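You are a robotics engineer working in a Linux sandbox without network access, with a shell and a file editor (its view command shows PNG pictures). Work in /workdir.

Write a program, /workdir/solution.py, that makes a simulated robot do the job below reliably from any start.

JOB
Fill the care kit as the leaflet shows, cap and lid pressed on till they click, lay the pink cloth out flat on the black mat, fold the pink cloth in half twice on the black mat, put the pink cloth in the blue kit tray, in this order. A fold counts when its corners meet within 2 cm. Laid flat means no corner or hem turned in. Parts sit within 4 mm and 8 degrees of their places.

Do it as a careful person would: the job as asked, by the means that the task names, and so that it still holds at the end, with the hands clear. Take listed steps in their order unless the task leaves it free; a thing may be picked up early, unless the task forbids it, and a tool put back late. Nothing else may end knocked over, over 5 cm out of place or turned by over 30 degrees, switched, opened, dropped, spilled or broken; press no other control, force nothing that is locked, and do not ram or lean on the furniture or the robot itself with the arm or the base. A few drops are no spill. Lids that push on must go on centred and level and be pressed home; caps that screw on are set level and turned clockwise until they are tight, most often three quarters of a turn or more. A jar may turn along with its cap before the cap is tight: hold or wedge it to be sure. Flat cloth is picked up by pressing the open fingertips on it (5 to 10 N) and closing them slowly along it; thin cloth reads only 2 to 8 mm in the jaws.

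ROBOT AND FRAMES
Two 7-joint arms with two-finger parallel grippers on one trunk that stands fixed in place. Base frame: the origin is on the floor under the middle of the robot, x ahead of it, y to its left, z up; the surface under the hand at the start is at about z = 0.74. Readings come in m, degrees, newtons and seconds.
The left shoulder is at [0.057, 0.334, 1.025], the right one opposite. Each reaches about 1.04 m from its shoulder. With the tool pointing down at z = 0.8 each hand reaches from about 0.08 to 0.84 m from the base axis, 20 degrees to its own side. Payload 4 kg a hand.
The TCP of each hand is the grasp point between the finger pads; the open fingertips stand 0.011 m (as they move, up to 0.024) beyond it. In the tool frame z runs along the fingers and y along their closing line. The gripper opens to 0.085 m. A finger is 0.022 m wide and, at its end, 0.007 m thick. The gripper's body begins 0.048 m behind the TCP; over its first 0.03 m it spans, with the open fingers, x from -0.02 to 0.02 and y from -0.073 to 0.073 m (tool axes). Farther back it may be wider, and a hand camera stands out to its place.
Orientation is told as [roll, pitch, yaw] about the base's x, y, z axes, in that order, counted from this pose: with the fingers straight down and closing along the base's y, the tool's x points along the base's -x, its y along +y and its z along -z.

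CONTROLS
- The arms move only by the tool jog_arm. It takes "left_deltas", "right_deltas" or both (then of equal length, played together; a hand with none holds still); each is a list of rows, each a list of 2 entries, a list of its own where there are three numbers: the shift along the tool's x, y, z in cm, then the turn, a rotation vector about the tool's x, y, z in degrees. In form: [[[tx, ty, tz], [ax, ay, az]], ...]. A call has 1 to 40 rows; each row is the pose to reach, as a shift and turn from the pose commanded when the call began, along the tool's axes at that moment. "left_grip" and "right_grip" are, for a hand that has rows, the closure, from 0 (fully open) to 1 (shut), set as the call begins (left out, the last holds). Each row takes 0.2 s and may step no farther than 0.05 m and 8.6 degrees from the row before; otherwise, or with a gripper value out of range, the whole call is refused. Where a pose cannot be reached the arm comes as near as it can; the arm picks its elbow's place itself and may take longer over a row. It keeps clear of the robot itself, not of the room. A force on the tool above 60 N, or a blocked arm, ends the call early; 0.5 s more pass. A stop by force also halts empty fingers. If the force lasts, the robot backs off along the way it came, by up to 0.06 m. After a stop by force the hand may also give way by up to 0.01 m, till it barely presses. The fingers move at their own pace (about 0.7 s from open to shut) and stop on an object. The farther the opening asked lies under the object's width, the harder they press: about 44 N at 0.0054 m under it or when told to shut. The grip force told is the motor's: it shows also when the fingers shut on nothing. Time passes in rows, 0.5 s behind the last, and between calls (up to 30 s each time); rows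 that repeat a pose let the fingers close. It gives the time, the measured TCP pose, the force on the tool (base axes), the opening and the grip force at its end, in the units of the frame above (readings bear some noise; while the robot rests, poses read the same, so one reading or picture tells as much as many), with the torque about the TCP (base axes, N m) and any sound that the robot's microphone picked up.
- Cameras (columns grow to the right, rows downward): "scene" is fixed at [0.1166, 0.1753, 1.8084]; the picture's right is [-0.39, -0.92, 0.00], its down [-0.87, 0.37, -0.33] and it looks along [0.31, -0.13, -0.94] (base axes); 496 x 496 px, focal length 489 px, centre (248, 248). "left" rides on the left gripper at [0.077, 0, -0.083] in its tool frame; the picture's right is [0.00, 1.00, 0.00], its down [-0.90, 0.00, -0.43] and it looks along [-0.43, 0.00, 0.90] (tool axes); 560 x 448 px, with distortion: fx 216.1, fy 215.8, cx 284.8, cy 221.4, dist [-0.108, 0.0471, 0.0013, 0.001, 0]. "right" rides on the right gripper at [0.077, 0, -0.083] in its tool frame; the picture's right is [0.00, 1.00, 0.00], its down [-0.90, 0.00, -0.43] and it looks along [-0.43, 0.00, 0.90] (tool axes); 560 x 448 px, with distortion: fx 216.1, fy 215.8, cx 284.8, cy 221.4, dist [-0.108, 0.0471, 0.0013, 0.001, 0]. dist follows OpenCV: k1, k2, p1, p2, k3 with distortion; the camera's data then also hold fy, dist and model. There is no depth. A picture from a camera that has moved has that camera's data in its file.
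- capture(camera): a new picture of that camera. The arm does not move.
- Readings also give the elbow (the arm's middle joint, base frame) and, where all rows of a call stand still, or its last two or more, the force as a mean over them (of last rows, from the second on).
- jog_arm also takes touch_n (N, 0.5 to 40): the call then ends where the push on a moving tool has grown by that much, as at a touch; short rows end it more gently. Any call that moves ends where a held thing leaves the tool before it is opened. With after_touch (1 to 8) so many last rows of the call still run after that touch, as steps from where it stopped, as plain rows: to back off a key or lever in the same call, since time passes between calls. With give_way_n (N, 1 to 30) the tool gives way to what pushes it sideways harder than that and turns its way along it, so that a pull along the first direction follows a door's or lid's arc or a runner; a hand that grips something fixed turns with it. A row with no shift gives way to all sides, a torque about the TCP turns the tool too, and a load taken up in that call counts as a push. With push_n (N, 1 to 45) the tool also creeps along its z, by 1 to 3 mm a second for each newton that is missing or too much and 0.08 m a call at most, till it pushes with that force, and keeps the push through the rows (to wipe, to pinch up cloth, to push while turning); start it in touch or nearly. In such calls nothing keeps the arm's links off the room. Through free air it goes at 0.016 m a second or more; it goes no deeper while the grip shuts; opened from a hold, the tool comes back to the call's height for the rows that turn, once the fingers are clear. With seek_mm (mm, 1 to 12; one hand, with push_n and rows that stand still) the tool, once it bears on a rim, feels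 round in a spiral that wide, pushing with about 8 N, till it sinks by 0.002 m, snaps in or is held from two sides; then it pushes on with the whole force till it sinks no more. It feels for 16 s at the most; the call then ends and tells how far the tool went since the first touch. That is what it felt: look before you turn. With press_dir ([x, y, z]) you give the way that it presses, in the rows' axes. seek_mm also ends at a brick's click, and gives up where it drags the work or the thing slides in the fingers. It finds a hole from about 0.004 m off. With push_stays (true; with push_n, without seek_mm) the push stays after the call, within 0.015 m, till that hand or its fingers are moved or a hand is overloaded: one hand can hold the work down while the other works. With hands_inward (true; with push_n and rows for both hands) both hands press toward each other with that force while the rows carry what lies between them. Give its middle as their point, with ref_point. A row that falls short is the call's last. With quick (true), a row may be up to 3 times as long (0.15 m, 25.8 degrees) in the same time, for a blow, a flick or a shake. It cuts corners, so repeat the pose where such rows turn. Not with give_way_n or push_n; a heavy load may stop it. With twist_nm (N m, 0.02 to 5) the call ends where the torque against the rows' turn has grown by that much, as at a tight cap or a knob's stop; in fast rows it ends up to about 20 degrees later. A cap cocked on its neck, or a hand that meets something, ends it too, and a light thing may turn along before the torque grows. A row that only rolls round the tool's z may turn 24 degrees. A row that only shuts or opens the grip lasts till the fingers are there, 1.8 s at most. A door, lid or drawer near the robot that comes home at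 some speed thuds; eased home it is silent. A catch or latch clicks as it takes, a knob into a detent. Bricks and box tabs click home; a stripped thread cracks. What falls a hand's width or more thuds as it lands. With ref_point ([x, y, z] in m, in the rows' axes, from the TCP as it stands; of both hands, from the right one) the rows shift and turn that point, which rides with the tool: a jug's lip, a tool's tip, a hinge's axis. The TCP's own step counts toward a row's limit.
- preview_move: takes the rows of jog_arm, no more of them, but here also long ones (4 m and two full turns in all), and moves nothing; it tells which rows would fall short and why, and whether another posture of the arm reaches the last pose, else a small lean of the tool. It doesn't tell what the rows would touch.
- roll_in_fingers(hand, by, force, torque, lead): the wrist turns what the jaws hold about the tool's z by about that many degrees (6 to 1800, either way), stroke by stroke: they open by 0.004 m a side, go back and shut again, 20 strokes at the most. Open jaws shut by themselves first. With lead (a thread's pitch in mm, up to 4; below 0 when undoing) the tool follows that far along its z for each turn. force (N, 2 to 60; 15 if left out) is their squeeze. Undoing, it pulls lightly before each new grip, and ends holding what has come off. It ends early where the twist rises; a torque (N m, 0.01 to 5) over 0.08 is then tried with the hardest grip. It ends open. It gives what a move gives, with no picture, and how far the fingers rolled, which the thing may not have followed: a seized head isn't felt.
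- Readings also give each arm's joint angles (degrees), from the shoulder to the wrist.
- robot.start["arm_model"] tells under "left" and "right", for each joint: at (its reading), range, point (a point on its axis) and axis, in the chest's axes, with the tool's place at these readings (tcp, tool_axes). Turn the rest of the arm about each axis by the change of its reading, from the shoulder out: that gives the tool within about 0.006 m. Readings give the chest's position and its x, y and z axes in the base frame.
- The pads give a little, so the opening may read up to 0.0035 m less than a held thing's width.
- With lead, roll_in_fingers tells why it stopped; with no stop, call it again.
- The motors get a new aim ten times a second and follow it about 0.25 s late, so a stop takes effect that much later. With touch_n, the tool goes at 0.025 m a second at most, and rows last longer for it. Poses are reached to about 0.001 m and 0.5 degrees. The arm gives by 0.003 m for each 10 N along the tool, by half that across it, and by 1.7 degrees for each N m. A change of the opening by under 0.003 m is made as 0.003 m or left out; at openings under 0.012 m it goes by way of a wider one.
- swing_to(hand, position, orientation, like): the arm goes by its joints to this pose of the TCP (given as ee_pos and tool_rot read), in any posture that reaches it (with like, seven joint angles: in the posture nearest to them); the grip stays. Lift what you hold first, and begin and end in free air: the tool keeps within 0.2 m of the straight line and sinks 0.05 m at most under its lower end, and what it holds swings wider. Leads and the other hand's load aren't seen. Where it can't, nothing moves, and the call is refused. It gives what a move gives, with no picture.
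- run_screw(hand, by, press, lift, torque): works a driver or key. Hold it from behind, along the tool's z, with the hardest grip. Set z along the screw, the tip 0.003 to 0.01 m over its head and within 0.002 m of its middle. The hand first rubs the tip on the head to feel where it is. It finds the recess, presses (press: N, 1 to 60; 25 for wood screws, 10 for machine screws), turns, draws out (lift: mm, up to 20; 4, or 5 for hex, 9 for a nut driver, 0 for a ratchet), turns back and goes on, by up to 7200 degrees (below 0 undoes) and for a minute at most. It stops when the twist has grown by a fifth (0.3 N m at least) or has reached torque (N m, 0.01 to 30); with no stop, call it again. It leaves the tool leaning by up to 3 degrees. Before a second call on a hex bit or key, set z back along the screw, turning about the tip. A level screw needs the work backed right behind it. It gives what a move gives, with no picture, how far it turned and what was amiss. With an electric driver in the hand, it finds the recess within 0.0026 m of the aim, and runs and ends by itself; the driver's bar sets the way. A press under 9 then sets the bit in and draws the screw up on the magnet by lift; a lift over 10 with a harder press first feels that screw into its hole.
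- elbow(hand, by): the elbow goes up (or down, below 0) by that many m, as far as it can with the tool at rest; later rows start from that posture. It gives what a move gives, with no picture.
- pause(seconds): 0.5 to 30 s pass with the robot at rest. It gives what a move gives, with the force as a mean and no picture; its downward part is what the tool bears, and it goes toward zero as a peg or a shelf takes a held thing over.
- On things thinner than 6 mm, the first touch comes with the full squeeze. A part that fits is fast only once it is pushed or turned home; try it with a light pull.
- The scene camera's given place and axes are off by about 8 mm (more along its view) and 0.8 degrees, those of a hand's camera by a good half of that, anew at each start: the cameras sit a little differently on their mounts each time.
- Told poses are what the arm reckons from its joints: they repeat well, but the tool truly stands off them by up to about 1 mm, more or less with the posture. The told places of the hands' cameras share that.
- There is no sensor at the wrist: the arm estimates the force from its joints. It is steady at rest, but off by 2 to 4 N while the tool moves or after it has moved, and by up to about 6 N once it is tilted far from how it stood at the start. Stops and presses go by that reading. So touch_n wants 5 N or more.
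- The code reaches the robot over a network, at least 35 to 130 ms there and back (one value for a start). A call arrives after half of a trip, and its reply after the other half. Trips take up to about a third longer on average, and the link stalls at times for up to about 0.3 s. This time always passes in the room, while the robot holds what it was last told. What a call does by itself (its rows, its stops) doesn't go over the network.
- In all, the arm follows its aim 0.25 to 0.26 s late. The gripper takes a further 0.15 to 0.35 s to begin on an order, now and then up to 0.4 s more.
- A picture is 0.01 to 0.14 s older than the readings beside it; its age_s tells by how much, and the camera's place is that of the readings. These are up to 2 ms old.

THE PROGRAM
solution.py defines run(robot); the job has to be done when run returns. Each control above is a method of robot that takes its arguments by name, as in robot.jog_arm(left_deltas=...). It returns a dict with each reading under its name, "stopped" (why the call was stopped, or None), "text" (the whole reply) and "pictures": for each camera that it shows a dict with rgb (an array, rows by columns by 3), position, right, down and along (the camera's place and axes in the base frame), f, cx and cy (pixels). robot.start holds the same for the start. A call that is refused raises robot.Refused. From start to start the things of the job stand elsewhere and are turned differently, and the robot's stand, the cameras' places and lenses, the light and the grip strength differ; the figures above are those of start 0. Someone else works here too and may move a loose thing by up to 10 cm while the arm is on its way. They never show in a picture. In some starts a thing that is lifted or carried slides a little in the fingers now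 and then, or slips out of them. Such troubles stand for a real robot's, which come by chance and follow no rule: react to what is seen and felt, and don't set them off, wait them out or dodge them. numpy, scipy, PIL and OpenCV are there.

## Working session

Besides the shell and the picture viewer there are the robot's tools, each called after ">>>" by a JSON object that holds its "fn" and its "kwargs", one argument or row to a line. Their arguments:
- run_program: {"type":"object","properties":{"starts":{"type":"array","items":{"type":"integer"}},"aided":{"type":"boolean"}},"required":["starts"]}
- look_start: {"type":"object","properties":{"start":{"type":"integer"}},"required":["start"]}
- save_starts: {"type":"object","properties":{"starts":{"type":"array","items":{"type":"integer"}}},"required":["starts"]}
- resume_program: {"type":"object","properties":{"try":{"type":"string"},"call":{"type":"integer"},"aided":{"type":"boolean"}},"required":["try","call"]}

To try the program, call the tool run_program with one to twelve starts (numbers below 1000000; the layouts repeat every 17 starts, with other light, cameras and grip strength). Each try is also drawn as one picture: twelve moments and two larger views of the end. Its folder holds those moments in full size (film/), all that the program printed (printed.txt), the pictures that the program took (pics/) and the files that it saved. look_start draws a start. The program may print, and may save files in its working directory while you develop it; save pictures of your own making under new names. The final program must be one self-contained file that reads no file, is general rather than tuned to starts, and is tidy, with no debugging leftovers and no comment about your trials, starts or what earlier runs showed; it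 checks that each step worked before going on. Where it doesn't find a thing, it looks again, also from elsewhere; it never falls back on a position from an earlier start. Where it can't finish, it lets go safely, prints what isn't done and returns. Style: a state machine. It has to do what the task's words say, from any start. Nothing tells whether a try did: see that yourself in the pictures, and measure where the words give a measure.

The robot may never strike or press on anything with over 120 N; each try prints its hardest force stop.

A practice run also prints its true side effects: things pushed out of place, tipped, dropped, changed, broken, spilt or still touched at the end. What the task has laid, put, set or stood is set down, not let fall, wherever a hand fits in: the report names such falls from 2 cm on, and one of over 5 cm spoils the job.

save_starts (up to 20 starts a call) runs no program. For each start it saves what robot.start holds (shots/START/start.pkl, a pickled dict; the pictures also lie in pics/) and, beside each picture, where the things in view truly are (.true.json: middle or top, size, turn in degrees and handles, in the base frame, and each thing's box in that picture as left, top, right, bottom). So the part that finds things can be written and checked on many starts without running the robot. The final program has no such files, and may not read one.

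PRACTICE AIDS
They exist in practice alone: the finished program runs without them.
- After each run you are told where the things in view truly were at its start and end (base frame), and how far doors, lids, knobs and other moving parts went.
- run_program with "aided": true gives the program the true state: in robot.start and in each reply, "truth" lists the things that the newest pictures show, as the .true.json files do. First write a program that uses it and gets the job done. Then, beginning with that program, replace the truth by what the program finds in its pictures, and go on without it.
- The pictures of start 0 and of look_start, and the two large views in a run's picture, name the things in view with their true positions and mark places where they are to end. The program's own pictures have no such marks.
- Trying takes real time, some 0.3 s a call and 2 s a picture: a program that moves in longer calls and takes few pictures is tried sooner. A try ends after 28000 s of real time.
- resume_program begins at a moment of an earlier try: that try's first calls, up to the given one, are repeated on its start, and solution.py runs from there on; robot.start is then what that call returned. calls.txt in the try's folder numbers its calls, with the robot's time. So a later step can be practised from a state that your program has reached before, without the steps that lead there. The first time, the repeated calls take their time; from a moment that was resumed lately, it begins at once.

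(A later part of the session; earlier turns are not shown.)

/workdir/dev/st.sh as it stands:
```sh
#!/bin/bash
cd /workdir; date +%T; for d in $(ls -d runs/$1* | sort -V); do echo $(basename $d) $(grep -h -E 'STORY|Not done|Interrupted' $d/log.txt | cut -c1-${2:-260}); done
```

>>> {"fn": "run_program", "kwargs": {
  "starts": [163,164,165,166,167,168,169,170,171,172,173,174],
  "aided": true
}}

```text
start 163: the program ran to its end; ended at 475 s after 249 calls; force stops 0; side effects: none; picture: runs/096_start163/film.png
truly, at the start (base frame, m): blue mist bottle middle [0.547, -0.444, 0.784], turned 53.0 degrees; red dust blower middle [0.597, -0.54, 0.784], turned 103.0 degrees; silver polish tin middle [0.37, -0.381, 0.755], turned 77.0 degrees; brown dropper bottle middle [0.44, -0.344, 0.774], turned -90.0 degrees; green swab tube middle [0.519, -0.361, 0.773], turned 179.0 degrees; yellow port brush middle [0.394, -0.519, 0.77], turned -75.0 degrees; orange pump cap middle [0.426, -0.392, 0.754], turned 166.0 degrees; purple tin lid middle [0.459, -0.462, 0.745], turned 105.0 degrees; pink cloth middle [0.722, 0.238, 0.76], its own corners [[0.793, 0.149, 0.759], [0.749, 0.243, 0.742], [0.746, 0.331, 0.741], [0.647, 0.175, 0.741]], 27% lying open; black mat top [0.482, 0.13, 0.74], turned -90.0 degrees; kit case top [0.522, -0.21, 0.744], turned -90.0 degrees; blue kit tray middle [0.475, -0.21, 0.752], turned -90.0 degrees; care kit leaflet middle [0.782, -0.197, 0.873], turned -85.0 degrees; pocketed middle frame middle [0.497, -0.625, 0.756], turned -90.0 degrees
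truly, at the end (base frame, m): blue mist bottle middle [0.547, -0.444, 0.784], turned 53.0 degrees; red dust blower middle [0.597, -0.54, 0.784], turned 103.0 degrees; silver polish tin middle [0.37, -0.381, 0.755], turned 77.0 degrees; brown dropper bottle middle [0.44, -0.344, 0.774], turned -90.0 degrees; green swab tube middle [0.519, -0.361, 0.773], turned 179.0 degrees; yellow port brush middle [0.394, -0.519, 0.77], turned -75.0 degrees; orange pump cap middle [0.426, -0.392, 0.754], turned 166.0 degrees; purple tin lid middle [0.459, -0.462, 0.745], turned 105.0 degrees; pink cloth middle [0.524, -0.212, 0.747], its own corners [[0.452, -0.143, 0.745], [0.455, -0.138, 0.746], [0.455, -0.145, 0.747], [0.454, -0.147, 0.745]], 27% lying open; black mat top [0.482, 0.13, 0.74], turned -90.0 degrees; kit case top [0.522, -0.21, 0.744], turned -90.0 degrees; blue kit tray middle [0.475, -0.21, 0.752], turned -90.0 degrees; pocketed middle frame middle [0.497, -0.625, 0.756], turned -90.0 degrees; wide parts rest middle [0.497, -0.675, 0.746], turned -90.0 degrees

start 164: the program ran to its end; ended at 500 s after 240 calls; force stops 0; side effects: none; picture: runs/096_start164/film.png
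truly, at the start (base frame, m): blue mist bottle middle [0.368, -0.262, 0.784], turned -133.0 degrees; red dust blower middle [0.824, -0.315, 0.784], turned 137.0 degrees; silver polish tin middle [0.478, -0.392, 0.755], turned -115.0 degrees; brown dropper bottle middle [0.466, -0.25, 0.774], turned -156.0 degrees; green swab tube middle [0.539, -0.226, 0.773], turned 137.0 degrees; yellow port brush middle [0.374, -0.356, 0.77], turned 154.0 degrees; orange pump cap middle [0.637, -0.395, 0.754], turned 55.0 degrees; purple tin lid middle [0.616, -0.252, 0.745], turned -87.0 degrees; pink cloth middle [0.857, 0.332, 0.757], its own corners [[0.945, 0.227, 0.744], [0.908, 0.349, 0.743], [0.922, 0.438, 0.741], [0.73, 0.319, 0.741]], 37% lying open; black mat top [0.532, 0.28, 0.74], turned -90.0 degrees; kit case top [0.572, -0.06, 0.744], turned -90.0 degrees; blue kit tray middle [0.525, -0.06, 0.752], turned -90.0 degrees; care kit leaflet middle [0.862, 0.058, 0.873], turned -82.0 degrees
truly, at the end (base frame, m): blue mist bottle middle [0.368, -0.262, 0.784], turned -133.0 degrees; red dust blower middle [0.824, -0.315, 0.784], turned 137.0 degrees; silver polish tin middle [0.478, -0.392, 0.755], turned -115.0 degrees; brown dropper bottle middle [0.466, -0.25, 0.774], turned -156.0 degrees; green swab tube middle [0.539, -0.226, 0.773], turned 137.0 degrees; yellow port brush middle [0.374, -0.356, 0.77], turned 154.0 degrees; orange pump cap middle [0.637, -0.395, 0.754], turned 55.0 degrees; purple tin lid middle [0.616, -0.252, 0.745], turned -87.0 degrees; pink cloth middle [0.511, 0.231, 0.741], its own corners [[0.443, 0.084, 0.741], [0.444, 0.383, 0.741], [0.443, 0.379, 0.741], [0.442, 0.084, 0.742]], 51% lying open; black mat top [0.532, 0.28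, 0.74], turned -90.0 degrees; kit case top [0.572, -0.06, 0.744], turned -90.0 degrees; pocketed middle frame middle [0.547, -0.475, 0.756], turned -90.0 degrees; wide parts rest middle [0.547, -0.525, 0.746], turned -90.0 degrees; copper backed screen middle [0.547, -0.575, 0.754], turned -90.0 degrees; care kit leaflet middle [0.862, 0.058, 0.873], turned -82.0 degrees; black loudspeaker middle [0.505, -0.661, 0.756], turned -90.0 degrees

start 165: the program ran to its end; ended at 473 s after 222 calls; force stops 0; side effects: none; picture: runs/096_start165/film.png
truly, at the start (base frame, m): blue mist bottle middle [0.566, -0.272, 0.784], turned -126.0 degrees; red dust blower middle [0.46, -0.328, 0.784], turned 35.0 degrees; silver polish tin middle [0.444, -0.408, 0.755], turned 92.0 degrees; brown dropper bottle middle [0.299, -0.151, 0.774], turned -7.0 degrees; green swab tube middle [0.317, -0.41, 0.773], turned -74.0 degrees; yellow port brush middle [0.734, -0.315, 0.77], turned -111.0 degrees; orange pump cap middle [0.662, -0.205, 0.754], turned -152.0 degrees; purple tin lid middle [0.599, -0.349, 0.745], turned -19.0 degrees; pink cloth middle [0.851, 0.3, 0.76], its own corners [[0.894, 0.207, 0.777], [0.865, 0.294, 0.741], [0.86, 0.417, 0.741], [0.784, 0.211, 0.741]], 31% lying open; black mat top [0.482, 0.23, 0.74], turned -90.0 degrees; kit case top [0.522, -0.11, 0.744], turned -90.0 degrees; blue kit tray middle [0.475, -0.11, 0.752], turned -90.0 degrees
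truly, at the end (base frame, m): blue mist bottle middle [0.566, -0.272, 0.784], turned -126.0 degrees; red dust blower middle [0.46, -0.328, 0.784], turned 35.0 degrees; silver polish tin middle [0.444, -0.408, 0.755], turned 92.0 degrees; brown dropper bottle middle [0.299, -0.151, 0.774], turned -7.0 degrees; green swab tube middle [0.317, -0.41, 0.773], turned -74.0 degrees; yellow port brush middle [0.734, -0.315, 0.77], turned -111.0 degrees; orange pump cap middle [0.662, -0.205, 0.754], turned -152.0 degrees; purple tin lid middle [0.599, -0.349, 0.745], turned -19.0 degrees; pink cloth middle [0.418, 0.246, 0.741], its own corners [[0.276, 0.094, 0.741], [0.265, 0.39, 0.743], [0.559, 0.397, 0.745], [0.57, 0.106, 0.748]], 99% lying open; black mat top [0.482, 0.23, 0.74], turned -90.0 degrees; kit case top [0.522, -0.11, 0.744], turned -90.0 degrees; pocketed middle frame middle [0.497, -0.525, 0.756], turned -90.0 degrees; wide parts rest middle [0.497, -0.575, 0.746], turned -90.0 degrees; copper backed screen middle [0.497, -0.625, 0.754], turned -90.0 degrees; blue kit tray middle [0.475, -0.11, 0.752], turned -90.0 degrees; black loudspeaker middle [0.455, -0.711, 0.756], turned -90.0 degrees

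start 166: the program ran to its end; ended at 488 s after 237 calls; force stops 0; side effects: none; picture: runs/096_start166/film.png
truly, at the start (base frame, m): blue mist bottle middle [0.414, -0.303, 0.784], turned -168.0 degrees; red dust blower middle [0.722, -0.327, 0.784], turned 10.0 degrees; silver polish tin middle [0.465, -0.237, 0.755], turned -38.0 degrees; brown dropper bottle middle [0.58, -0.281, 0.774], turned -66.0 degrees; green swab tube middle [0.382, -0.113, 0.773], turned -156.0 degrees; yellow port brush middle [0.647, -0.263, 0.77], turned -47.0 degrees; orange pump cap middle [0.575, -0.377, 0.754], turned -152.0 degrees; purple tin lid middle [0.489, -0.345, 0.745], turned 131.0 degrees; pink cloth middle [0.9, 0.337, 0.762], its own corners [[0.965, 0.258, 0.758], [0.909, 0.336, 0.74], [0.902, 0.441, 0.758], [0.836, 0.232, 0.741]], 30% lying open; black mat top [0.582, 0.28, 0.74], turned -90.0 degrees; kit case top [0.622, -0.06, 0.744], turned -90.0 degrees; blue kit tray middle [0.575, -0.06, 0.752], turned -90.0 degrees; pocketed middle frame middle [0.597, -0.475, 0.756], turned -90.0 degrees; wide parts rest middle [0.597, -0.525, 0.746], turned -90.0 degrees
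truly, at the end (base frame, m): blue mist bottle middle [0.414, -0.303, 0.784], turned -168.0 degrees; red dust blower middle [0.722, -0.327, 0.784], turned 10.0 degrees; silver polish tin middle [0.465, -0.237, 0.755], turned -38.0 degrees; brown dropper bottle middle [0.58, -0.281, 0.774], turned -66.0 degrees; green swab tube middle [0.382, -0.113, 0.773], turned -156.0 degrees; yellow port brush middle [0.647, -0.263, 0.77], turned -47.0 degrees; orange pump cap middle [0.575, -0.377, 0.754], turned -152.0 degrees; purple tin lid middle [0.489, -0.345, 0.745], turned 131.0 degrees; pink cloth middle [0.627, -0.064, 0.747], its own corners [[0.568, 0.011, 0.745], [0.558, 0.009, 0.745], [0.558, 0.008, 0.747], [0.564, 0.004, 0.745]], 26% lying open; black mat top [0.582, 0.28, 0.74], turned -90.0 degrees; kit case top [0.622, -0.06, 0.744], turned -90.0 degrees; pocketed middle frame middle [0.597, -0.475, 0.756], turned -90.0 degrees; wide parts rest middle [0.597, -0.525, 0.746], turned -90.0 degrees; copper backed screen middle [0.597, -0.575, 0.754], turned -90.0 degrees; black loudspeaker middle [0.555, -0.661, 0.756], turned -90.0 degrees

start 167: the program ran to its end; ended at 446 s after 219 calls; force stops 0; side effects: none; picture: runs/096_start167/film.png
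truly, at the start (base frame, m): blue mist bottle middle [0.682, -0.325, 0.784], turned 4.0 degrees; red dust blower middle [0.571, -0.319, 0.784], turned 42.0 degrees; silver polish tin middle [0.614, -0.424, 0.755], turned -5.0 degrees; brown dropper bottle middle [0.572, -0.49, 0.774], turned 89.0 degrees; green swab tube middle [0.541, -0.399, 0.773], turned 40.0 degrees; yellow port brush middle [0.475, -0.515, 0.77], turned 105.0 degrees; orange pump cap middle [0.438, -0.439, 0.754], turned 153.0 degrees; purple tin lid middle [0.426, -0.372, 0.745], turned 134.0 degrees; pink cloth middle [0.916, 0.277, 0.759], its own corners [[0.993, 0.191, 0.764], [0.948, 0.277, 0.741], [0.926, 0.433, 0.762], [0.872, 0.24, 0.741]], 34% lying open; black mat top [0.582, 0.18, 0.74], turned -90.0 degrees; kit case top [0.622, -0.16, 0.744], turned -90.0 degrees; blue kit tray middle [0.575, -0.16, 0.752], turned -90.0 degrees; pocketed middle frame middle [0.597, -0.575, 0.756], turned -90.0 degrees
truly, at the end (base frame, m): blue mist bottle middle [0.682, -0.325, 0.784], turned 4.0 degrees; red dust blower middle [0.571, -0.319, 0.784], turned 42.0 degrees; silver polish tin middle [0.614, -0.424, 0.755], turned -5.0 degrees; brown dropper bottle middle [0.572, -0.49, 0.774], turned 89.0 degrees; green swab tube middle [0.541, -0.399, 0.773], turned 40.0 degrees; yellow port brush middle [0.475, -0.515, 0.77], turned 105.0 degrees; orange pump cap middle [0.438, -0.439, 0.754], turned 153.0 degrees; purple tin lid middle [0.426, -0.372, 0.745], turned 134.0 degrees; pink cloth middle [0.624, -0.156, 0.748], its own corners [[0.557, -0.08, 0.745], [0.56, -0.077, 0.746], [0.557, -0.092, 0.748], [0.552, -0.096, 0.745]], 26% lying open; black mat top [0.582, 0.18, 0.74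], turned -90.0 degrees; kit case top [0.622, -0.16, 0.744], turned -90.0 degrees; pocketed middle frame middle [0.597, -0.575, 0.756], turned -90.0 degrees; blue kit tray middle [0.575, -0.16, 0.752], turned -90.0 degrees; wide parts rest middle [0.597, -0.625, 0.746], turned -90.0 degrees; copper backed screen middle [0.597, -0.675, 0.754], turned -90.0 degrees

start 168: the program ran to its end; ended at 539 s after 269 calls; force stops 0; side effects: none; picture: runs/096_start168/film.png
truly, at the start (base frame, m): blue mist bottle middle [0.567, -0.511, 0.784], turned 21.0 degrees; red dust blower middle [0.749, -0.408, 0.784], turned 55.0 degrees; silver polish tin middle [0.517, -0.391, 0.755], turned 47.0 degrees; brown dropper bottle middle [0.45, -0.441, 0.774], turned 30.0 degrees; green swab tube middle [0.416, -0.379, 0.773], turned -53.0 degrees; yellow port brush middle [0.63, -0.511, 0.77], turned -146.0 degrees; orange pump cap middle [0.615, -0.423, 0.754], turned 147.0 degrees; purple tin lid middle [0.449, -0.508, 0.745], turned -88.0 degrees; pink cloth middle [0.945, 0.246, 0.761], its own corners [[0.934, 0.134, 0.747], [0.957, 0.247, 0.74], [0.996, 0.334, 0.749], [0.838, 0.192, 0.741]], 31% lying open; black mat top [0.582, 0.13, 0.74], turned -90.0 degrees; kit case top [0.622, -0.21, 0.744], turned -90.0 degrees; blue kit tray middle [0.575, -0.21, 0.752], turned -90.0 degrees
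truly, at the end (base frame, m): blue mist bottle middle [0.567, -0.511, 0.784], turned 21.0 degrees; red dust blower middle [0.749, -0.408, 0.784], turned 55.0 degrees; silver polish tin middle [0.517, -0.391, 0.755], turned 47.0 degrees; brown dropper bottle middle [0.45, -0.441, 0.774], turned 30.0 degrees; green swab tube middle [0.416, -0.379, 0.773], turned -53.0 degrees; yellow port brush middle [0.63, -0.511, 0.77], turned -146.0 degrees; orange pump cap middle [0.615, -0.423, 0.754], turned 147.0 degrees; purple tin lid middle [0.449, -0.508, 0.745], turned -88.0 degrees; pink cloth middle [0.623, -0.205, 0.748], its own corners [[0.555, -0.126, 0.745], [0.564, -0.124, 0.745], [0.559, -0.141, 0.747], [0.555, -0.141, 0.745]], 28% lying open; black mat top [0.582, 0.13, 0.74], turned -90.0 degrees; kit case top [0.622, -0.21, 0.744], turned -90.0 degrees; blue kit tray middle [0.575, -0.21, 0.752], turned -90.0 degrees; pocketed middle frame middle [0.597, -0.625, 0.756], turned -90.0 degrees

start 169: the program ran to its end; ended at 471 s after 230 calls; force stops 1, the hardest at 60 N; side effects: none; picture: runs/096_start169/film.png
truly, at the start (base frame, m): blue mist bottle middle [0.272, -0.573, 0.784], turned 11.0 degrees; red dust blower middle [0.515, -0.448, 0.784], turned 177.0 degrees; silver polish tin middle [0.275, -0.458, 0.755], turned -63.0 degrees; brown dropper bottle middle [0.399, -0.407, 0.774], turned 155.0 degrees; green swab tube middle [0.582, -0.399, 0.773], turned -68.0 degrees; yellow port brush middle [0.44, -0.506, 0.77], turned -65.0 degrees; orange pump cap middle [0.391, -0.458, 0.754], turned -70.0 degrees; purple tin lid middle [0.362, -0.528, 0.745], turned 7.0 degrees; pink cloth middle [0.716, 0.1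, 0.761], its own corners [[0.788, 0.025, 0.748], [0.738, 0.111, 0.743], [0.696, 0.21, 0.741], [0.672, 0.021, 0.742]], 29% lying open; black mat top [0.432, 0.08, 0.74], turned -90.0 degrees; kit case top [0.472, -0.26, 0.744], turned -90.0 degrees; blue kit tray middle [0.425, -0.26, 0.752], turned -90.0 degrees; pocketed middle frame middle [0.447, -0.675, 0.756], turned -90.0 degrees; wide parts rest middle [0.447, -0.725, 0.746], turned -90.0 degrees; copper backed screen middle [0.447, -0.775, 0.754], turned -90.0 degrees
truly, at the end (base frame, m): blue mist bottle middle [0.272, -0.573, 0.784], turned 11.0 degrees; red dust blower middle [0.515, -0.448, 0.784], turned 177.0 degrees; silver polish tin middle [0.275, -0.458, 0.755], turned -63.0 degrees; brown dropper bottle middle [0.399, -0.407, 0.774], turned 155.0 degrees; green swab tube middle [0.582, -0.399, 0.773], turned -68.0 degrees; yellow port brush middle [0.44, -0.506, 0.77], turned -65.0 degrees; orange pump cap middle [0.391, -0.458, 0.754], turned -70.0 degrees; purple tin lid middle [0.362, -0.528, 0.745], turned 7.0 degrees; pink cloth middle [0.496, 0.109, 0.742], its own corners [[0.486, -0.049, 0.741], [0.667, 0.178, 0.741], [0.446, 0.308, 0.741], [0.298, 0.053, 0.745]], 90% lying open; black mat top [0.432, 0.08, 0.74], turned -90.0 degrees; kit case top [0.472, -0.26, 0.744], turned -90.0 degrees; blue kit tray middle [0.425, -0.26, 0.752], turned -90.0 degrees; pocketed middle frame middle [0.447, -0.675, 0.756], turned -90.0 degrees; care kit leaflet middle [0.731, -0.249, 0.873], turned -84.0 degrees; wide parts rest middle [0.447, -0.725, 0.746], turned -90.0 degrees

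start 170: the program ran to its end; ended at 336 s after 167 calls; force stops 0; side effects: none; picture: runs/096_start170/film.png
truly, at the start (base frame, m): blue mist bottle middle [0.601, -0.232, 0.784], turned 94.0 degrees; red dust blower middle [0.495, -0.209, 0.784], turned -121.0 degrees; silver polish tin middle [0.441, -0.307, 0.755], turned -40.0 degrees; brown dropper bottle middle [0.392, -0.384, 0.774], turned 151.0 degrees; green swab tube middle [0.347, -0.295, 0.773], turned 128.0 degrees; yellow port brush middle [0.363, -0.202, 0.77], turned -70.0 degrees; orange pump cap middle [0.425, -0.206, 0.754], turned 145.0 degrees; purple tin lid middle [0.556, -0.295, 0.745], turned -92.0 degrees; pink cloth middle [0.764, 0.414, 0.763], its own corners [[0.812, 0.325, 0.758], [0.776, 0.429, 0.74], [0.773, 0.482, 0.758], [0.72, 0.356, 0.741]], 22% lying open; black mat top [0.482, 0.28, 0.74], turned -90.0 degrees; kit case top [0.522, -0.06, 0.744], turned -90.0 degrees; blue kit tray middle [0.475, -0.06, 0.752], turned -90.0 degrees; care kit leaflet middle [0.767, 0.065, 0.873], turned -81.0 degrees
truly, at the end (base frame, m): blue mist bottle middle [0.601, -0.232, 0.784], turned 94.0 degrees; red dust blower middle [0.495, -0.209, 0.784], turned -121.0 degrees; silver polish tin middle [0.441, -0.307, 0.755], turned -40.0 degrees; brown dropper bottle middle [0.392, -0.384, 0.774], turned 151.0 degrees; green swab tube middle [0.347, -0.295, 0.773], turned 128.0 degrees; yellow port brush middle [0.363, -0.202, 0.77], turned -70.0 degrees; orange pump cap middle [0.425, -0.206, 0.754], turned 145.0 degrees; purple tin lid middle [0.556, -0.295, 0.745], turned -92.0 degrees; pink cloth middle [0.444, 0.299, 0.741], its own corners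 [[0.631, 0.212, 0.741], [0.533, 0.488, 0.745], [0.255, 0.389, 0.74], [0.358, 0.118, 0.761]], 100% lying open; black mat top [0.482, 0.28, 0.74], turned -90.0 degrees; kit case top [0.522, -0.06, 0.744], turned -90.0 degrees; blue kit tray middle [0.475, -0.06, 0.752], turned -90.0 degrees; pocketed middle frame middle [0.497, -0.475, 0.756], turned -90.0 degrees; wide parts rest middle [0.497, -0.525, 0.746], turned -90.0 degrees; copper backed screen middle [0.497, -0.575, 0.754], turned -90.0 degrees; black loudspeaker middle [0.455, -0.661, 0.756], turned -90.0 degrees

start 171: the program ran to its end; ended at 545 s after 264 calls; force stops 1, the hardest at 60 N; side effects: none; picture: runs/096_start171/film.png
truly, at the start (base frame, m): blue mist bottle middle [0.64, -0.586, 0.784], turned -158.0 degrees; red dust blower middle [0.722, -0.47, 0.784], turned 14.0 degrees; silver polish tin middle [0.545, -0.452, 0.755], turned -79.0 degrees; brown dropper bottle middle [0.488, -0.604, 0.774], turned -97.0 degrees; green swab tube middle [0.77, -0.336, 0.773], turned 16.0 degrees; yellow port brush middle [0.413, -0.551, 0.77], turned 40.0 degrees; orange pump cap middle [0.761, -0.394, 0.754], turned -22.0 degrees; purple tin lid middle [0.464, -0.476, 0.745], turned 54.0 degrees; pink cloth middle [0.831, 0.167, 0.76], its own corners [[0.852, 0.05, 0.764], [0.859, 0.173, 0.743], [0.851, 0.292, 0.741], [0.747, 0.095, 0.741]], 32% lying open; black mat top [0.582, 0.08, 0.74], turned -90.0 degrees; kit case top [0.622, -0.26, 0.744], turned -90.0 degrees; blue kit tray middle [0.575, -0.26, 0.752], turned -90.0 degrees; pocketed middle frame middle [0.597, -0.675, 0.756], turned -90.0 degrees; wide parts rest middle [0.597, -0.725, 0.746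], turned -90.0 degrees; copper backed screen middle [0.597, -0.775, 0.754], turned -90.0 degrees
truly, at the end (base frame, m): blue mist bottle middle [0.64, -0.586, 0.784], turned -158.0 degrees; red dust blower middle [0.722, -0.47, 0.784], turned 14.0 degrees; silver polish tin middle [0.545, -0.452, 0.755], turned -79.0 degrees; brown dropper bottle middle [0.488, -0.604, 0.774], turned -97.0 degrees; green swab tube middle [0.77, -0.336, 0.773], turned 16.0 degrees; yellow port brush middle [0.413, -0.551, 0.77], turned 40.0 degrees; orange pump cap middle [0.761, -0.394, 0.754], turned -22.0 degrees; purple tin lid middle [0.464, -0.476, 0.745], turned 54.0 degrees; pink cloth middle [0.621, -0.257, 0.747], its own corners [[0.556, -0.181, 0.745], [0.559, -0.18, 0.746], [0.542, -0.21, 0.747], [0.551, -0.187, 0.745]], 27% lying open; black mat top [0.582, 0.08, 0.74], turned -90.0 degrees; kit case top [0.622, -0.26, 0.744], turned -90.0 degrees; blue kit tray middle [0.575, -0.26, 0.752], turned -90.0 degrees

start 172: the program ran to its end; ended at 520 s after 249 calls; force stops 0; side effects: none; picture: runs/096_start172/film.png
truly, at the start (base frame, m): blue mist bottle middle [0.28, -0.267, 0.784], turned -163.0 degrees; red dust blower middle [0.71, -0.289, 0.784], turned 144.0 degrees; silver polish tin middle [0.548, -0.338, 0.755], turned -1.0 degrees; brown dropper bottle middle [0.396, -0.37, 0.774], turned 179.0 degrees; green swab tube middle [0.798, -0.334, 0.773], turned 42.0 degrees; yellow port brush middle [0.572, -0.26, 0.77], turned -81.0 degrees; orange pump cap middle [0.325, -0.25, 0.754], turned 180.0 degrees; purple tin lid middle [0.44, -0.256, 0.745], turned -171.0 degrees; pink cloth middle [0.828, 0.313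, 0.758], its own corners [[0.852, 0.198, 0.759], [0.85, 0.307, 0.741], [0.872, 0.452, 0.741], [0.739, 0.273, 0.741]], 33% lying open; black mat top [0.482, 0.23, 0.74], turned -90.0 degrees; kit case top [0.522, -0.11, 0.744], turned -90.0 degrees; blue kit tray middle [0.475, -0.11, 0.752], turned -90.0 degrees; care kit leaflet middle [0.796, -0.019, 0.873], turned -93.0 degrees; pocketed middle frame middle [0.497, -0.525, 0.756], turned -90.0 degrees
truly, at the end (base frame, m): blue mist bottle middle [0.28, -0.267, 0.784], turned -163.0 degrees; red dust blower middle [0.71, -0.289, 0.784], turned 144.0 degrees; silver polish tin middle [0.548, -0.338, 0.755], turned -1.0 degrees; brown dropper bottle middle [0.396, -0.37, 0.774], turned 179.0 degrees; green swab tube middle [0.798, -0.334, 0.773], turned 42.0 degrees; yellow port brush middle [0.572, -0.26, 0.77], turned -81.0 degrees; orange pump cap middle [0.325, -0.25, 0.754], turned 180.0 degrees; purple tin lid middle [0.44, -0.256, 0.745], turned -171.0 degrees; pink cloth middle [0.523, -0.108, 0.748], its own corners [[0.457, -0.032, 0.745], [0.455, -0.031, 0.746], [0.455, -0.042, 0.751], [0.455, -0.045, 0.745]], 27% lying open; black mat top [0.482, 0.23, 0.74], turned -90.0 degrees; kit case top [0.522, -0.11, 0.744], turned -90.0 degrees; pocketed middle frame middle [0.497, -0.525, 0.756], turned -90.0 degrees; wide parts rest middle [0.497, -0.575, 0.746], turned -90.0 degrees; copper backed screen middle [0.497, -0.625, 0.754], turned -90.0 degrees; blue kit tray middle [0.475, -0.11, 0.752], turned -90.0 degrees; black loudspeaker middle [0.455, -0.711, 0.756], turned -90.0 degrees

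start 173: the program ran to its end; ended at 504 s after 247 calls; force stops 0; side effects: none; picture: runs/096_start173/film.png
truly, at the start (base frame, m): blue mist bottle middle [0.835, -0.209, 0.784], turned 68.0 degrees; red dust blower middle [0.511, -0.242, 0.784], turned 96.0 degrees; silver polish tin middle [0.466, -0.376, 0.755], turned 104.0 degrees; brown dropper bottle middle [0.673, -0.3, 0.774], turned -28.0 degrees; green swab tube middle [0.729, -0.399, 0.773], turned 77.0 degrees; yellow port brush middle [0.748, -0.28, 0.77], turned -160.0 degrees; orange pump cap middle [0.724, -0.223, 0.754], turned -98.0 degrees; purple tin lid middle [0.425, -0.245, 0.745], turned 171.0 degrees; pink cloth middle [0.874, 0.356, 0.759], its own corners [[0.922, 0.249, 0.772], [0.9, 0.357, 0.741], [0.894, 0.495, 0.741], [0.794, 0.321, 0.741]], 32% lying open; black mat top [0.582, 0.28, 0.74], turned -90.0 degrees; kit case top [0.622, -0.06, 0.744], turned -90.0 degrees; black loudspeaker middle [0.555, -0.661, 0.756], turned -90.0 degrees; copper backed screen middle [0.597, -0.575, 0.754], turned -90.0 degrees; wide parts rest middle [0.597, -0.525, 0.746], turned -90.0 degrees; pocketed middle frame middle [0.597, -0.475, 0.756], turned -90.0 degrees; blue kit tray middle [0.575, -0.06, 0.752], turned -90.0 degrees
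truly, at the end (base frame, m): blue mist bottle middle [0.835, -0.209, 0.784], turned 68.0 degrees; red dust blower middle [0.511, -0.242, 0.784], turned 96.0 degrees; silver polish tin middle [0.466, -0.376, 0.755], turned 104.0 degrees; brown dropper bottle middle [0.673, -0.3, 0.774], turned -28.0 degrees; green swab tube middle [0.729, -0.399, 0.773], turned 77.0 degrees; yellow port brush middle [0.748, -0.28, 0.77], turned -160.0 degrees; orange pump cap middle [0.724, -0.223, 0.754], turned -98.0 degrees; purple tin lid middle [0.425, -0.245, 0.745], turned 171.0 degrees; pink cloth middle [0.561, 0.233, 0.741], its own corners [[0.492, 0.083, 0.741], [0.495, 0.381, 0.743], [0.495, 0.383, 0.744], [0.498, 0.093, 0.76]], 51% lying open; black mat top [0.582, 0.28, 0.74], turned -90.0 degrees; kit case top [0.622, -0.06, 0.744], turned -90.0 degrees; pocketed middle frame middle [0.597, -0.475, 0.756], turned -90.0 degrees; wide parts rest middle [0.597, -0.525, 0.746], turned -90.0 degrees; copper backed screen middle [0.597, -0.575, 0.754], turned -90.0 degrees; care kit leaflet middle [0.931, 0.066, 0.873], turned -87.0 degrees; black loudspeaker middle [0.555, -0.661, 0.756], turned -90.0 degrees

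start 174: the program ran to its end; ended at 481 s after 234 calls; force stops 1, the hardest at 60 N; side effects: none; picture: runs/096_start174/film.png
truly, at the start (base frame, m): blue mist bottle middle [0.667, -0.325, 0.784], turned 26.0 degrees; red dust blower middle [0.36, -0.464, 0.784], turned -122.0 degrees; silver polish tin middle [0.509, -0.419, 0.755], turned -106.0 degrees; brown dropper bottle middle [0.722, -0.363, 0.774], turned 138.0 degrees; green swab tube middle [0.343, -0.313, 0.773], turned 98.0 degrees; yellow port brush middle [0.407, -0.317, 0.77], turned -125.0 degrees; orange pump cap middle [0.391, -0.373, 0.754], turned 13.0 degrees; purple tin lid middle [0.433, -0.427, 0.745], turned 180.0 degrees; pink cloth middle [0.724, 0.288, 0.76], its own corners [[0.809, 0.225, 0.753], [0.75, 0.307, 0.741], [0.715, 0.411, 0.741], [0.663, 0.206, 0.741]], 31% lying open; black mat top [0.432, 0.18, 0.74], turned -90.0 degrees; kit case top [0.472, -0.16, 0.744], turned -90.0 degrees; pocketed middle frame middle [0.447, -0.575, 0.756], turned -90.0 degrees; care kit leaflet middle [0.756, -0.023, 0.873], turned -92.0 degrees; wide parts rest middle [0.447, -0.625, 0.746], turned -90.0 degrees; copper backed screen middle [0.447, -0.675, 0.754], turned -90.0 degrees; blue kit tray middle [0.425, -0.16, 0.752], turned -90.0 degrees
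truly, at the end (base frame, m): blue mist bottle middle [0.667, -0.325, 0.784], turned 26.0 degrees; red dust blower middle [0.36, -0.464, 0.784], turned -122.0 degrees; silver polish tin middle [0.509, -0.419, 0.755], turned -106.0 degrees; brown dropper bottle middle [0.722, -0.363, 0.774], turned 138.0 degrees; green swab tube middle [0.343, -0.313, 0.773], turned 98.0 degrees; yellow port brush middle [0.407, -0.317, 0.77], turned -125.0 degrees; orange pump cap middle [0.391, -0.373, 0.754], turned 13.0 degrees; purple tin lid middle [0.433, -0.427, 0.745], turned 180.0 degrees; pink cloth middle [0.419, 0.155, 0.741], its own corners [[0.542, 0.015, 0.741], [0.519, 0.31, 0.741], [0.264, 0.294, 0.741], [0.284, -0.003, 0.741]], 96% lying open; black mat top [0.432, 0.18, 0.74], turned -90.0 degrees; kit case top [0.472, -0.16, 0.744], turned -90.0 degrees; pocketed middle frame middle [0.447, -0.575, 0.756], turned -90.0 degrees; wide parts rest middle [0.447, -0.625, 0.746], turned -90.0 degrees; blue kit tray middle [0.425, -0.16, 0.752], turned -90.0 degrees; copper backed screen middle [0.447, -0.675, 0.754], turned -90.0 degrees
```

```bash
cd /workdir && dev/st.sh 096 460
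```

```text
15:23:27
096_start163 STORY 26 D 79 S S 95 S 98 Q P2.0/2.0 J2.0/2.0 50 T-B[-2,6][-1,4] h-1 h-1 h0 P0.8/2.8 J38.4/38.4 44 T-B[2,4][2,3] P2.0/2.5 UNF J2.0/2.5 78 T-B[-228,-4][-232,14] S 99 C 99 P2.5/2.5 J2.5/2.5 50 T-B[-2,-5][-1,-4] h-1 h1 P2.0/3.1 R3.6 J2.0/3.6 25 all10 [4,5][1,-5][5,2] F4.5 J3.9 25 all9 [3,5][2,-4][3,-2]
096_start164 Not done: CAP STORY 33 D 76 S S 89 S 91 S 90 S 91 S 92 S 96 S 96 S 96 I 99 C 99 P2.0/2.4 J2.0/2.4 50 T-B[-4,-2][-1,-1] h1 h-1 P6.5/4.1 R2.7 J38.1/37.6 45 T-B[1,2][6,-5] P2.0/2.0 UNF J2.0/2.0 80 T-B[-233,-16][-247,-3] S 96 S 97 S 97 I 98 P2.4/2.4 J2.4/2.4
096_start165 Not done: CAP STORY 28 D 62 S 84 S 86 S 97 C 98 Q 98 P2.3/2.0 J2.3/2.0 49 T-B[-1,5][-1,2] h0 h-1 P2.3/3.3 R3.3 J38.0/37.6 44 T-B[5,11][4,-6] P2.3/2.3 UNF J3.3/2.3 70 T-B[-193,0][-187,14] S 82 S 92 S 87 S 89 C 85 S 90 C 86 I 86 P2.3/2.0 FLIP J2.3/2.0 95 S
096_start166 STORY 30 D 65 S 79 S 98 C 98 C 96 Q 98 P2.1/2.1 J2.1/2.1 49 T-B[0,3][1,2] h-1 h-0 P2.1/2.7 R2.4 J37.5/38.4 42 T-B[3,7][4,-4] P2.4/2.4 UNF J2.4/2.4 75 T-B[-228,1][-227,12] S 97 S 97 P2.4/2.4 J2.4/2.4 49 T-B[1,-4][0,-1] h-1 h-6 h-0 P2.1/3.6 R2.7 J2.1/2.7 25 all28 [-18,2][-9,-24][-18,0] F3.9 J3.9 25 all11 [-10,-2][-4,-7][-10,-3]
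096_start167 STORY 34 D 70 S 98 C 98 P1.9/1.9 J1.9/1.9 49 T-B[-4,-4][0,-4] h-2 h-0 P4.5/3.5 R3.2 J37.8/38.4 42 T-B[3,10][0,1] P1.9/1.9 UNF J1.9/1.9 75 T-B[-237,-3][-226,11] S 97 C 98 P1.9/1.9 J1.9/1.9 49 T-B[-1,-5][0,-3] h-1 h-1 P1.9/3.2 R2.6 J1.9/1.9 25 all20 [4,5][-5,-13][2,-9] F1.6 J1.6 25 all21 [3,3][-5,-16][0,-12]
096_start168 STORY 32 D 78 S 93 S 94 S 95 S 95 S 95 S 95 S 96 P2.6/1.9 J2.6/1.9 49 T-B[-2,-7][-1,-8] h1 h-1 h0 P1.6/1.9 R1.9 J38.4/37.8 43 T-B[0,-9][-1,4] P1.6/2.6 UNF J1.6/2.9 66 T-B[-194,49][-230,7] S 85 S 92 S 92 S 98 Q 99 P2.6/2.6 J2.6/2.6 49 T-B[-1,-2][-1,0] h0 h-1 h0 P6.1/3.2 R2.6 J1.6/3.5 25 all17 [10,2][2,-13][9,0] F1.6 J1.6 26 all19 [9,2][0,-15][4,-15]
096_start169 Not done: CAP STORY 28 D 58 D S 98 C 99 C 97 Q 100 P2.0/2.4 J2.0/2.4 50 T-B[-1,0][0,2] h-3 h-1 P7.2/3.2 R3.2 J38.4/38.0 44 T-B[2,0][5,6] P2.0/2.0 UNF J2.0/2.0 75 T-B[-211,8][-204,32] S 84 S 92 S S 92 I 92 S C 91 C 91 S
096_start170 Not done: CAP STORY 22 D 55 D 66 S 87 S 86 S 86 C 87 S 86 C 89 D 87 S 96 S S 93 I 96 S 95 S 93 I 88 S 93 C 98 C 98 C
096_start171 STORY 29 D 74 S 85 S S 95 S 98 P2.3/2.0 J2.3/2.0 49 T-B[-1,4][-2,1] h-0 h-0 P2.0/3.2 R4.0 J37.6/38.0 43 T-B[2,9][2,-4] P2.3/1.6 UNF J2.3/1.6 78 T-B[-227,-10][-251,-3] S 98 C 99 P2.3/2.3 J2.3/2.3 49 T-B[0,0][-3,1] h-1 h-3 h0 P2.0/3.2 R2.9 J2.0/3.6 25 all15 [1,1][-6,-12][-2,-2] F0.0 J0.0 24 all13 [1,1][-5,-11][-1,-4] P2.9 F2.9 J2.9 25 all34 [3,1][-5,-6][-14,-29]
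096_start172 Interrupted: the hand fell short STORY 31 D 74 S 89 S 88 S 95 S 95 S 95 I 97 P2.4/2.4 J2.4/2.4 49 T-B[0,-3][-1,0] h-0 h-0 P1.9/2.9 R3.6 J37.9/37.6 43 T-B[6,3][5,-4] P1.6/1.6 UNF J1.6/1.6 79 T-B[-242,12][-234,38] S 95 S 98 P1.9/2.4 J1.9/2.4 49 T-B[1,-4][0,-4] h-0 h-1 P1.9/3.6 R2.9 J1.9/3.6 24 all12 [0,0][-1,-12][1,-2] F1.6 J1.6 25 all14 [-2,1][-2,-13][-2,-10]
096_start173 Not done: CAP STORY 31 D 71 S 94 S 97 P2.3/2.3 J2.3/2.3 50 T-B[-3,-7][14,7] h-2 h-1 P2.0/2.6 R2.3 J37.6/38.3 44 T-B[-2,-3][12,11] P2.3/0.0 UNF-miss J2.3/0.0 44 T-B[34,1][36,17] P2.6/2.3 UNF J2.6/2.3 38 T-B[23,6][-141,-103] D 43 D 51 D 44 D 50 D 56 D 61 S 78 S 95 S 94 S 94 I 92 S 98 S 100 P2.0/2.3 J2.0/2.3
096_start174 Interrupted: the hand fell short Not done: CAP STORY 28 D 62 S 76 S 75 S 88 S 92 S 95 S 96 S 96 I 98 P1.9/2.4 J1.9/2.4 49 T-B[-4,-1][3,-1] h-1 h-5 h-1 P8.9/3.6 R2.9 J37.6/37.6 42 T-B[-1,7][4,2] P1.9/1.6 UNF J1.9/1.6 80 T-B[-213,13][-216,31] S 85 S 91 S 87 S 91 S 87 S 93 I 93 S 89 C 93 I
```

```bash
cd /workdir && awk '/STATE stow/{f=1} f' runs/096_start171/log.txt | grep -v -E 'capture|lies_in|align' | cut -c1-170 | head -110
```

```text
STATE stow t=470.4 wall=1616
  #225 t=473.6 {} l [499.7, 350.0, 1050.0] [0.2, 20.2, -179.7] F=[0.8, -1.1, 0.7] w=84.8/0.0 stops so far: 1, the hardest at 60 N
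      cloth [[-70, 7, 1], [-69, 8, 1], [-72, 5, 2], [-76, -5, 1]] 0.26
    corners ('sides', [149, 148, 146, 153], 'diag', [215, 206])
  #226 t=475.7 {} r [517.1, -258.3, 1092.3] [0.0, 11.8, 179.6] F=[0.0, 0.7, -0.2] w=30.1/0.1 stops so far: 1, the hardest at 60 N
      cloth [[-70, 7, 1], [-69, 8, 1], [-72, 5, 2], [-76, -5, 1]] 0.26
  #228 t=478.8 {'right_grip': 0.58} r [577.9, -63.5, 833.2] [0.0, -0.2, -178.7] F=[0.1, 0.7, 0.1] w=36.0/0.0 stops so far: 1, the hardest at 60 N
      cloth [[-70, 7, 1], [-69, 8, 1], [-72, 5, 2], [-76, -5, 1]] 0.26
  #230 t=480.9 {} r [577.8, -64.5, 783.5] [0.0, -0.2, -178.7] F=[0.1, 1.6, 0.8] w=36.0/0.1 stops so far: 1, the hardest at 60 N
      cloth [[-70, 7, 1], [-69, 8, 1], [-72, 5, 2], [-76, -5, 1]] 0.26
  #231 t=482.1 {'right_grip': 0.58} r [578.1, -64.4, 768.8] [0.0, -0.2, -178.7] F=[0.4, 0.9, 0.9] w=36.0/0.1 stops so far: 1, the hardest at 60 N
      cloth [[-71, 6, 1], [-70, 7, 1], [-72, 3, 2], [-76, -5, 1]] 0.26
  #232 t=483.4 {'right_grip': 0.68} r [578.4, -59.3, 768.4] [0.0, -0.2, -178.4] F=[0.1, -0.2, 0.6] w=27.2/0.1 stops so far: 1, the hardest at 60 N
      cloth [[-71, 6, 1], [-70, 7, 1], [-72, 3, 2], [-76, -5, 1]] 0.26
  #233 t=484.7 {'right_grip': 0.79} r [577.9, -55.4, 769.8] [0.0, -0.2, -178.4] F=[0.6, 0.5, -0.1] w=18.0/0.1 stops so far: 1, the hardest at 60 N
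      cloth [[-71, 6, 1], [-70, 7, 1], [-72, 3, 2], [-76, -5, 1]] 0.26
  #234 t=485.9 {'right_grip': 0.86} r [577.5, -52.4, 769.9] [0.0, -0.2, -178.4] F=[0.3, 0.2, -0.5] w=12.1/0.1 stops so far: 1, the hardest at 60 N
      cloth [[-71, 6, 1], [-70, 7, 1], [-72, 3, 2], [-76, -5, 1]] 0.26
  #235 t=487.2 {'right_grip': 1.0} r [577.3, -48.6, 769.6] [0.0, -0.2, -178.4] F=[0.1, -0.3, -0.1] w=0.0/30.9 stops so far: 1, the hardest at 60 N
      cloth [[-71, 6, 1], [-70, 7, 1], [-72, 2, 2], [-76, -5, 1]] 0.27
    pinch_fold None
  #236 t=488.8 {'right_grip': 0.65} r [577.4, -48.6, 769.5] [0.0, -0.2, -178.4] F=[0.1, -0.3, 0.0] w=30.1/0.1 stops so far: 1, the hardest at 60 N
      cloth [[-71, 6, 1], [-70, 7, 1], [-72, 3, 2], [-76, -5, 1]] 0.26
  #237 t=489.8 {} r [577.4, -48.6, 769.5] [0.0, -0.2, -178.4] F=[0.1, -0.3, 0.2] w=30.1/0.0 stops so far: 1, the hardest at 60 N
      cloth [[-71, 6, 1], [-70, 7, 1], [-72, 3, 2], [-76, -5, 1]] 0.26
  #238 t=491.5 {} r [577.8, -48.2, 824.6] [-0.1, 0.0, -178.5] F=[-0.8, 0.1, -0.8] w=30.1/0.0 stops so far: 1, the hardest at 60 N
      cloth [[-71, 6, 1], [-70, 7, 1], [-72, 2, 2], [-76, -5, 1]] 0.26
  #239 t=495.1 {} r [399.6, -399.7, 1049.5] [-0.1, 20.1, -160.3] F=[-0.1, 1.4, -0.4] w=30.1/0.1 stops so far: 1, the hardest at 60 N
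      cloth [[-71, 6, 1], [-70, 7, 1], [-72, 2, 2], [-76, -5, 1]] 0.26
STATE check_stowed t=495.1 wall=1695
  #240 t=499.2 {'left_grip': 0.0} l [576.0, -230.7, 1057.5] [14.9, 19.8, -179.9] F=[0.8, 0.7, 0.1] w=84.8/0.1 stops so far: 1, the hardest at 60 N
      cloth [[-71, 6, 1], [-70, 7, 1], [-72, 2, 2], [-76, -5, 1]] 0.26
  NOTE 24
    open 0.26
  NOTE all13
  NOTE [1,1][-5,-11][-1,-4]
    cloth_shape (0.0212, [([-74, -145], 88, 0.5), ([72, -133], 103, 2.5), ([76, 1], 91, 0.3), ([-71, 1], 98, 3.0)])
STATE stow t=499.2 wall=1704
  #242 t=503.9 {} l [499.9, 349.8, 1050.0] [-0.1, 20.2, -180.0] F=[1.8, -0.5, 0.8] w=84.8/0.1 stops so far: 1, the hardest at 60 N
      cloth [[-71, 6, 1], [-70, 7, 1], [-72, 2, 2], [-76, -5, 1]] 0.26
    corners ('sides', [145, 141, 146, 151], 'diag', [211, 201])
  #243 t=506.0 {} r [517.4, -258.8, 1092.5] [0.0, 11.8, -179.8] F=[-0.1, -0.2, 0.0] w=30.1/0.1 stops so far: 1, the hardest at 60 N
      cloth [[-71, 6, 1], [-70, 7, 1], [-72, 2, 2], [-76, -5, 1]] 0.26
  #245 t=509.2 {'right_grip': 0.46} r [579.3, -47.7, 832.4] [0.1, 0.0, -176.2] F=[0.1, 0.0, -0.3] w=46.1/0.1 stops so far: 1, the hardest at 60 N
      cloth [[-71, 6, 1], [-70, 7, 1], [-72, 2, 2], [-76, -5, 1]] 0.26
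  #247 t=510.7 {} r [579.3, -48.9, 779.5] [-2.6, 0.1, -176.2] F=[0.4, 0.2, 0.6] w=46.1/0.1 stops so far: 1, the hardest at 60 N
      cloth [[-71, 6, 1], [-70, 7, 1], [-72, 2, 2], [-76, -5, 1]] 0.26
  #248 t=512.4 {'right_grip': 0.46} r [580.0, -49.2, 762.4] [-2.5, 0.1, -176.2] F=[-1.0, 1.1, 4.8] w=46.1/0.5 stops so far: 1, the hardest at 60 N
      cloth [[-71, 6, 1], [-70, 7, 1], [-72, 2, 2], [-76, -5, 1]] 0.26
  #249 t=513.7 {'right_grip': 0.51} r [580.3, -48.8, 762.9] [-2.5, 0.1, -176.2] F=[-1.2, -0.2, 5.5] w=42.5/1.4 stops so far: 1, the hardest at 60 N
      cloth [[-71, 6, 1], [-70, 7, 2], [-71, 2, 3], [-76, -5, 1]] 0.27
  #250 t=515.1 {'right_grip': 0.58} r [580.3, -44.3, 763.4] [-2.7, 0.2, -176.2] F=[-0.1, 0.5, 5.3] w=36.4/0.1 stops so far: 1, the hardest at 60 N
      cloth [[-71, 6, 1], [-70, 7, 2], [-71, 2, 3], [-76, -5, 1]] 0.26
  #251 t=516.5 {'right_grip': 0.65} r [580.8, -41.9, 764.4] [-2.6, 0.3, -176.2] F=[-0.2, -0.1, 6.4] w=29.2/2.5 stops so far: 1, the hardest at 60 N
      cloth [[-71, 6, 1], [-70, 7, 2], [-71, 1, 3], [-76, -5, 1]] 0.26
  #252 t=517.8 {'right_grip': 0.72} r [580.9, -40.7, 764.9] [-2.6, 0.5, -176.2] F=[0.2, -1.9, 7.2] w=23.9/4.3 stops so far: 1, the hardest at 60 N
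      cloth [[-71, 6, 1], [-70, 7, 2], [-71, 1, 3], [-76, -5, 1]] 0.26
  #253 t=519.2 {'right_grip': 0.79} r [580.9, -36.1, 764.9] [-2.6, 0.1, -176.3] F=[-0.1, -1.8, 7.9] w=17.6/0.1 stops so far: 1, the hardest at 60 N
      cloth [[-70, 6, 1], [-69, 7, 1], [-71, -1, 3], [-76, -5, 1]] 0.25
  #254 t=520.5 {'right_grip': 0.86} r [580.7, -34.3, 765.1] [-2.6, 0.4, -176.4] F=[0.2, -3.2, 8.4] w=12.8/5.4 stops so far: 1, the hardest at 60 N
      cloth [[-71, 7, 1], [-70, 8, 1], [-71, -1, 3], [-76, -4, 1]] 0.25
  #255 t=521.8 {'right_grip': 1.0} r [580.3, -30.4, 765.5] [-2.5, 0.1, -176.2] F=[-0.8, -2.6, 6.6] w=3.2/7.9 stops so far: 1, the hardest at 60 N
      cloth [[-71, 9, 1], [-70, 9, 1], [-74, -2, 4], [-77, -3, 1]] 0.23
  #256 t=522.8 {'right_grip': 1.0} r [578.9, -28.3, 767.2] [-2.5, 0.0, -176.1] F=[0.0, -0.1, -0.5] w=2.9/6.9 stops so far: 1, the hardest at 60 N
      cloth [[-72, 12, 1], [-70, 13, 1], [-75, 0, 4], [-77, 1, 1]] 0.24
    gather [('right', [4.0, 0.0, 0.0], 0, 0.0029)]
    pinch_fold None
  #257 t=528.7 {} r [622.6, -308.9, 775.9] [0.0, -0.1, -179.4] F=[-0.3, 1.5, -0.1] w=2.9/7.2 stops so far: 1, the hardest at 60 N
      cloth [[-26, -261, 5], [-23, -260, 6], [-40, -290, 7], [-31, -267, 5]] 0.24
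  #258 t=530.1 {'right_grip': 0.65} r [622.6, -309.0, 775.9] [0.0, -0.1, -179.4] F=[-0.2, 1.4, 0.0] w=29.5/0.1 stops so far: 1, the hardest at 60 N
      cloth [[-26, -261, 5], [-23, -260, 6], [-40, -290, 7], [-31, -267, 5]] 0.26
  #259 t=531.2 {} r [622.6, -309.0, 775.9] [0.0, -0.1, -179.4] F=[-0.3, 1.4, -0.1] w=29.5/0.1 stops so far: 1, the hardest at 60 N
      cloth [[-26, -261, 5], [-23, -260, 6], [-40, -290, 7], [-31, -267, 5]] 0.26
  #260 t=532.8 {} r [622.7, -309.8, 830.9] [0.0, -0.1, -179.4] F=[0.0, -0.2, -0.5] w=29.5/0.1 stops so far: 1, the hardest at 60 N
      cloth [[-26, -261, 5], [-23, -260, 6], [-40, -290, 7], [-31, -267, 5]] 0.27
  #261 t=535.5 {} r [399.4, -399.7, 1049.1] [0.0, 20.4, -160.1] F=[-0.2, 1.3, 0.2] w=29.5/0.0 stops so far: 1, the hardest at 60 N
      cloth [[-26, -261, 5], [-23, -260, 6], [-40, -290, 7], [-31, -267, 5]] 0.27
STATE check_stowed t=535.5 wall=1865
  #262 t=539.8 {'left_grip': 0.0} l [576.0, -230.7, 1057.7] [14.9, 20.0, -179.9] F=[0.7, 1.3, 0.8] w=84.8/0.1 stops so far: 1, the hardest at 60 N
      cloth [[-26, -261, 5], [-23, -260, 6], [-40, -290, 7], [-31, -267, 5]] 0.27
  NOTE 25
    open 0.27
  NOTE all34
  NOTE [3,1][-5,-6][-14,-29]
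    cloth_shape (0.0223, [([-28, -419], 89, 0.1), ([108, -412], 98, 0.9), ([117, -267], 95, 0.6), ([-29, -261], 90, 5.9), ([-40, -294], 156, 19.1)])
STATE finish t=539.8 wall=1874
  #264 t=544.5 {} l [500.2, 350.5, 1049.4] [0.0, 20.0, -179.9] F=[0.8, -1.3, 0.7] w=84.8/0.0 stops so far: 1, the hardest at 60 N
      cloth [[-26, -261, 5], [-23, -260, 6], [-40, -290, 7], [-31, -267, 5]] 0.27
STORY 29 D 74 S 85 S S 95 S 98 P2.3/2.0 J2.3/2.0 49 T-B[-1,4][-2,1] h-0 h-0 P2.0/3.2 R4.0 J37.6/38.0 43 T-B[2,9][2,-4] P2.3/1.6 UNF J2.3/1.6 78 T-B[-227,-10][-251,-3] S 9
```

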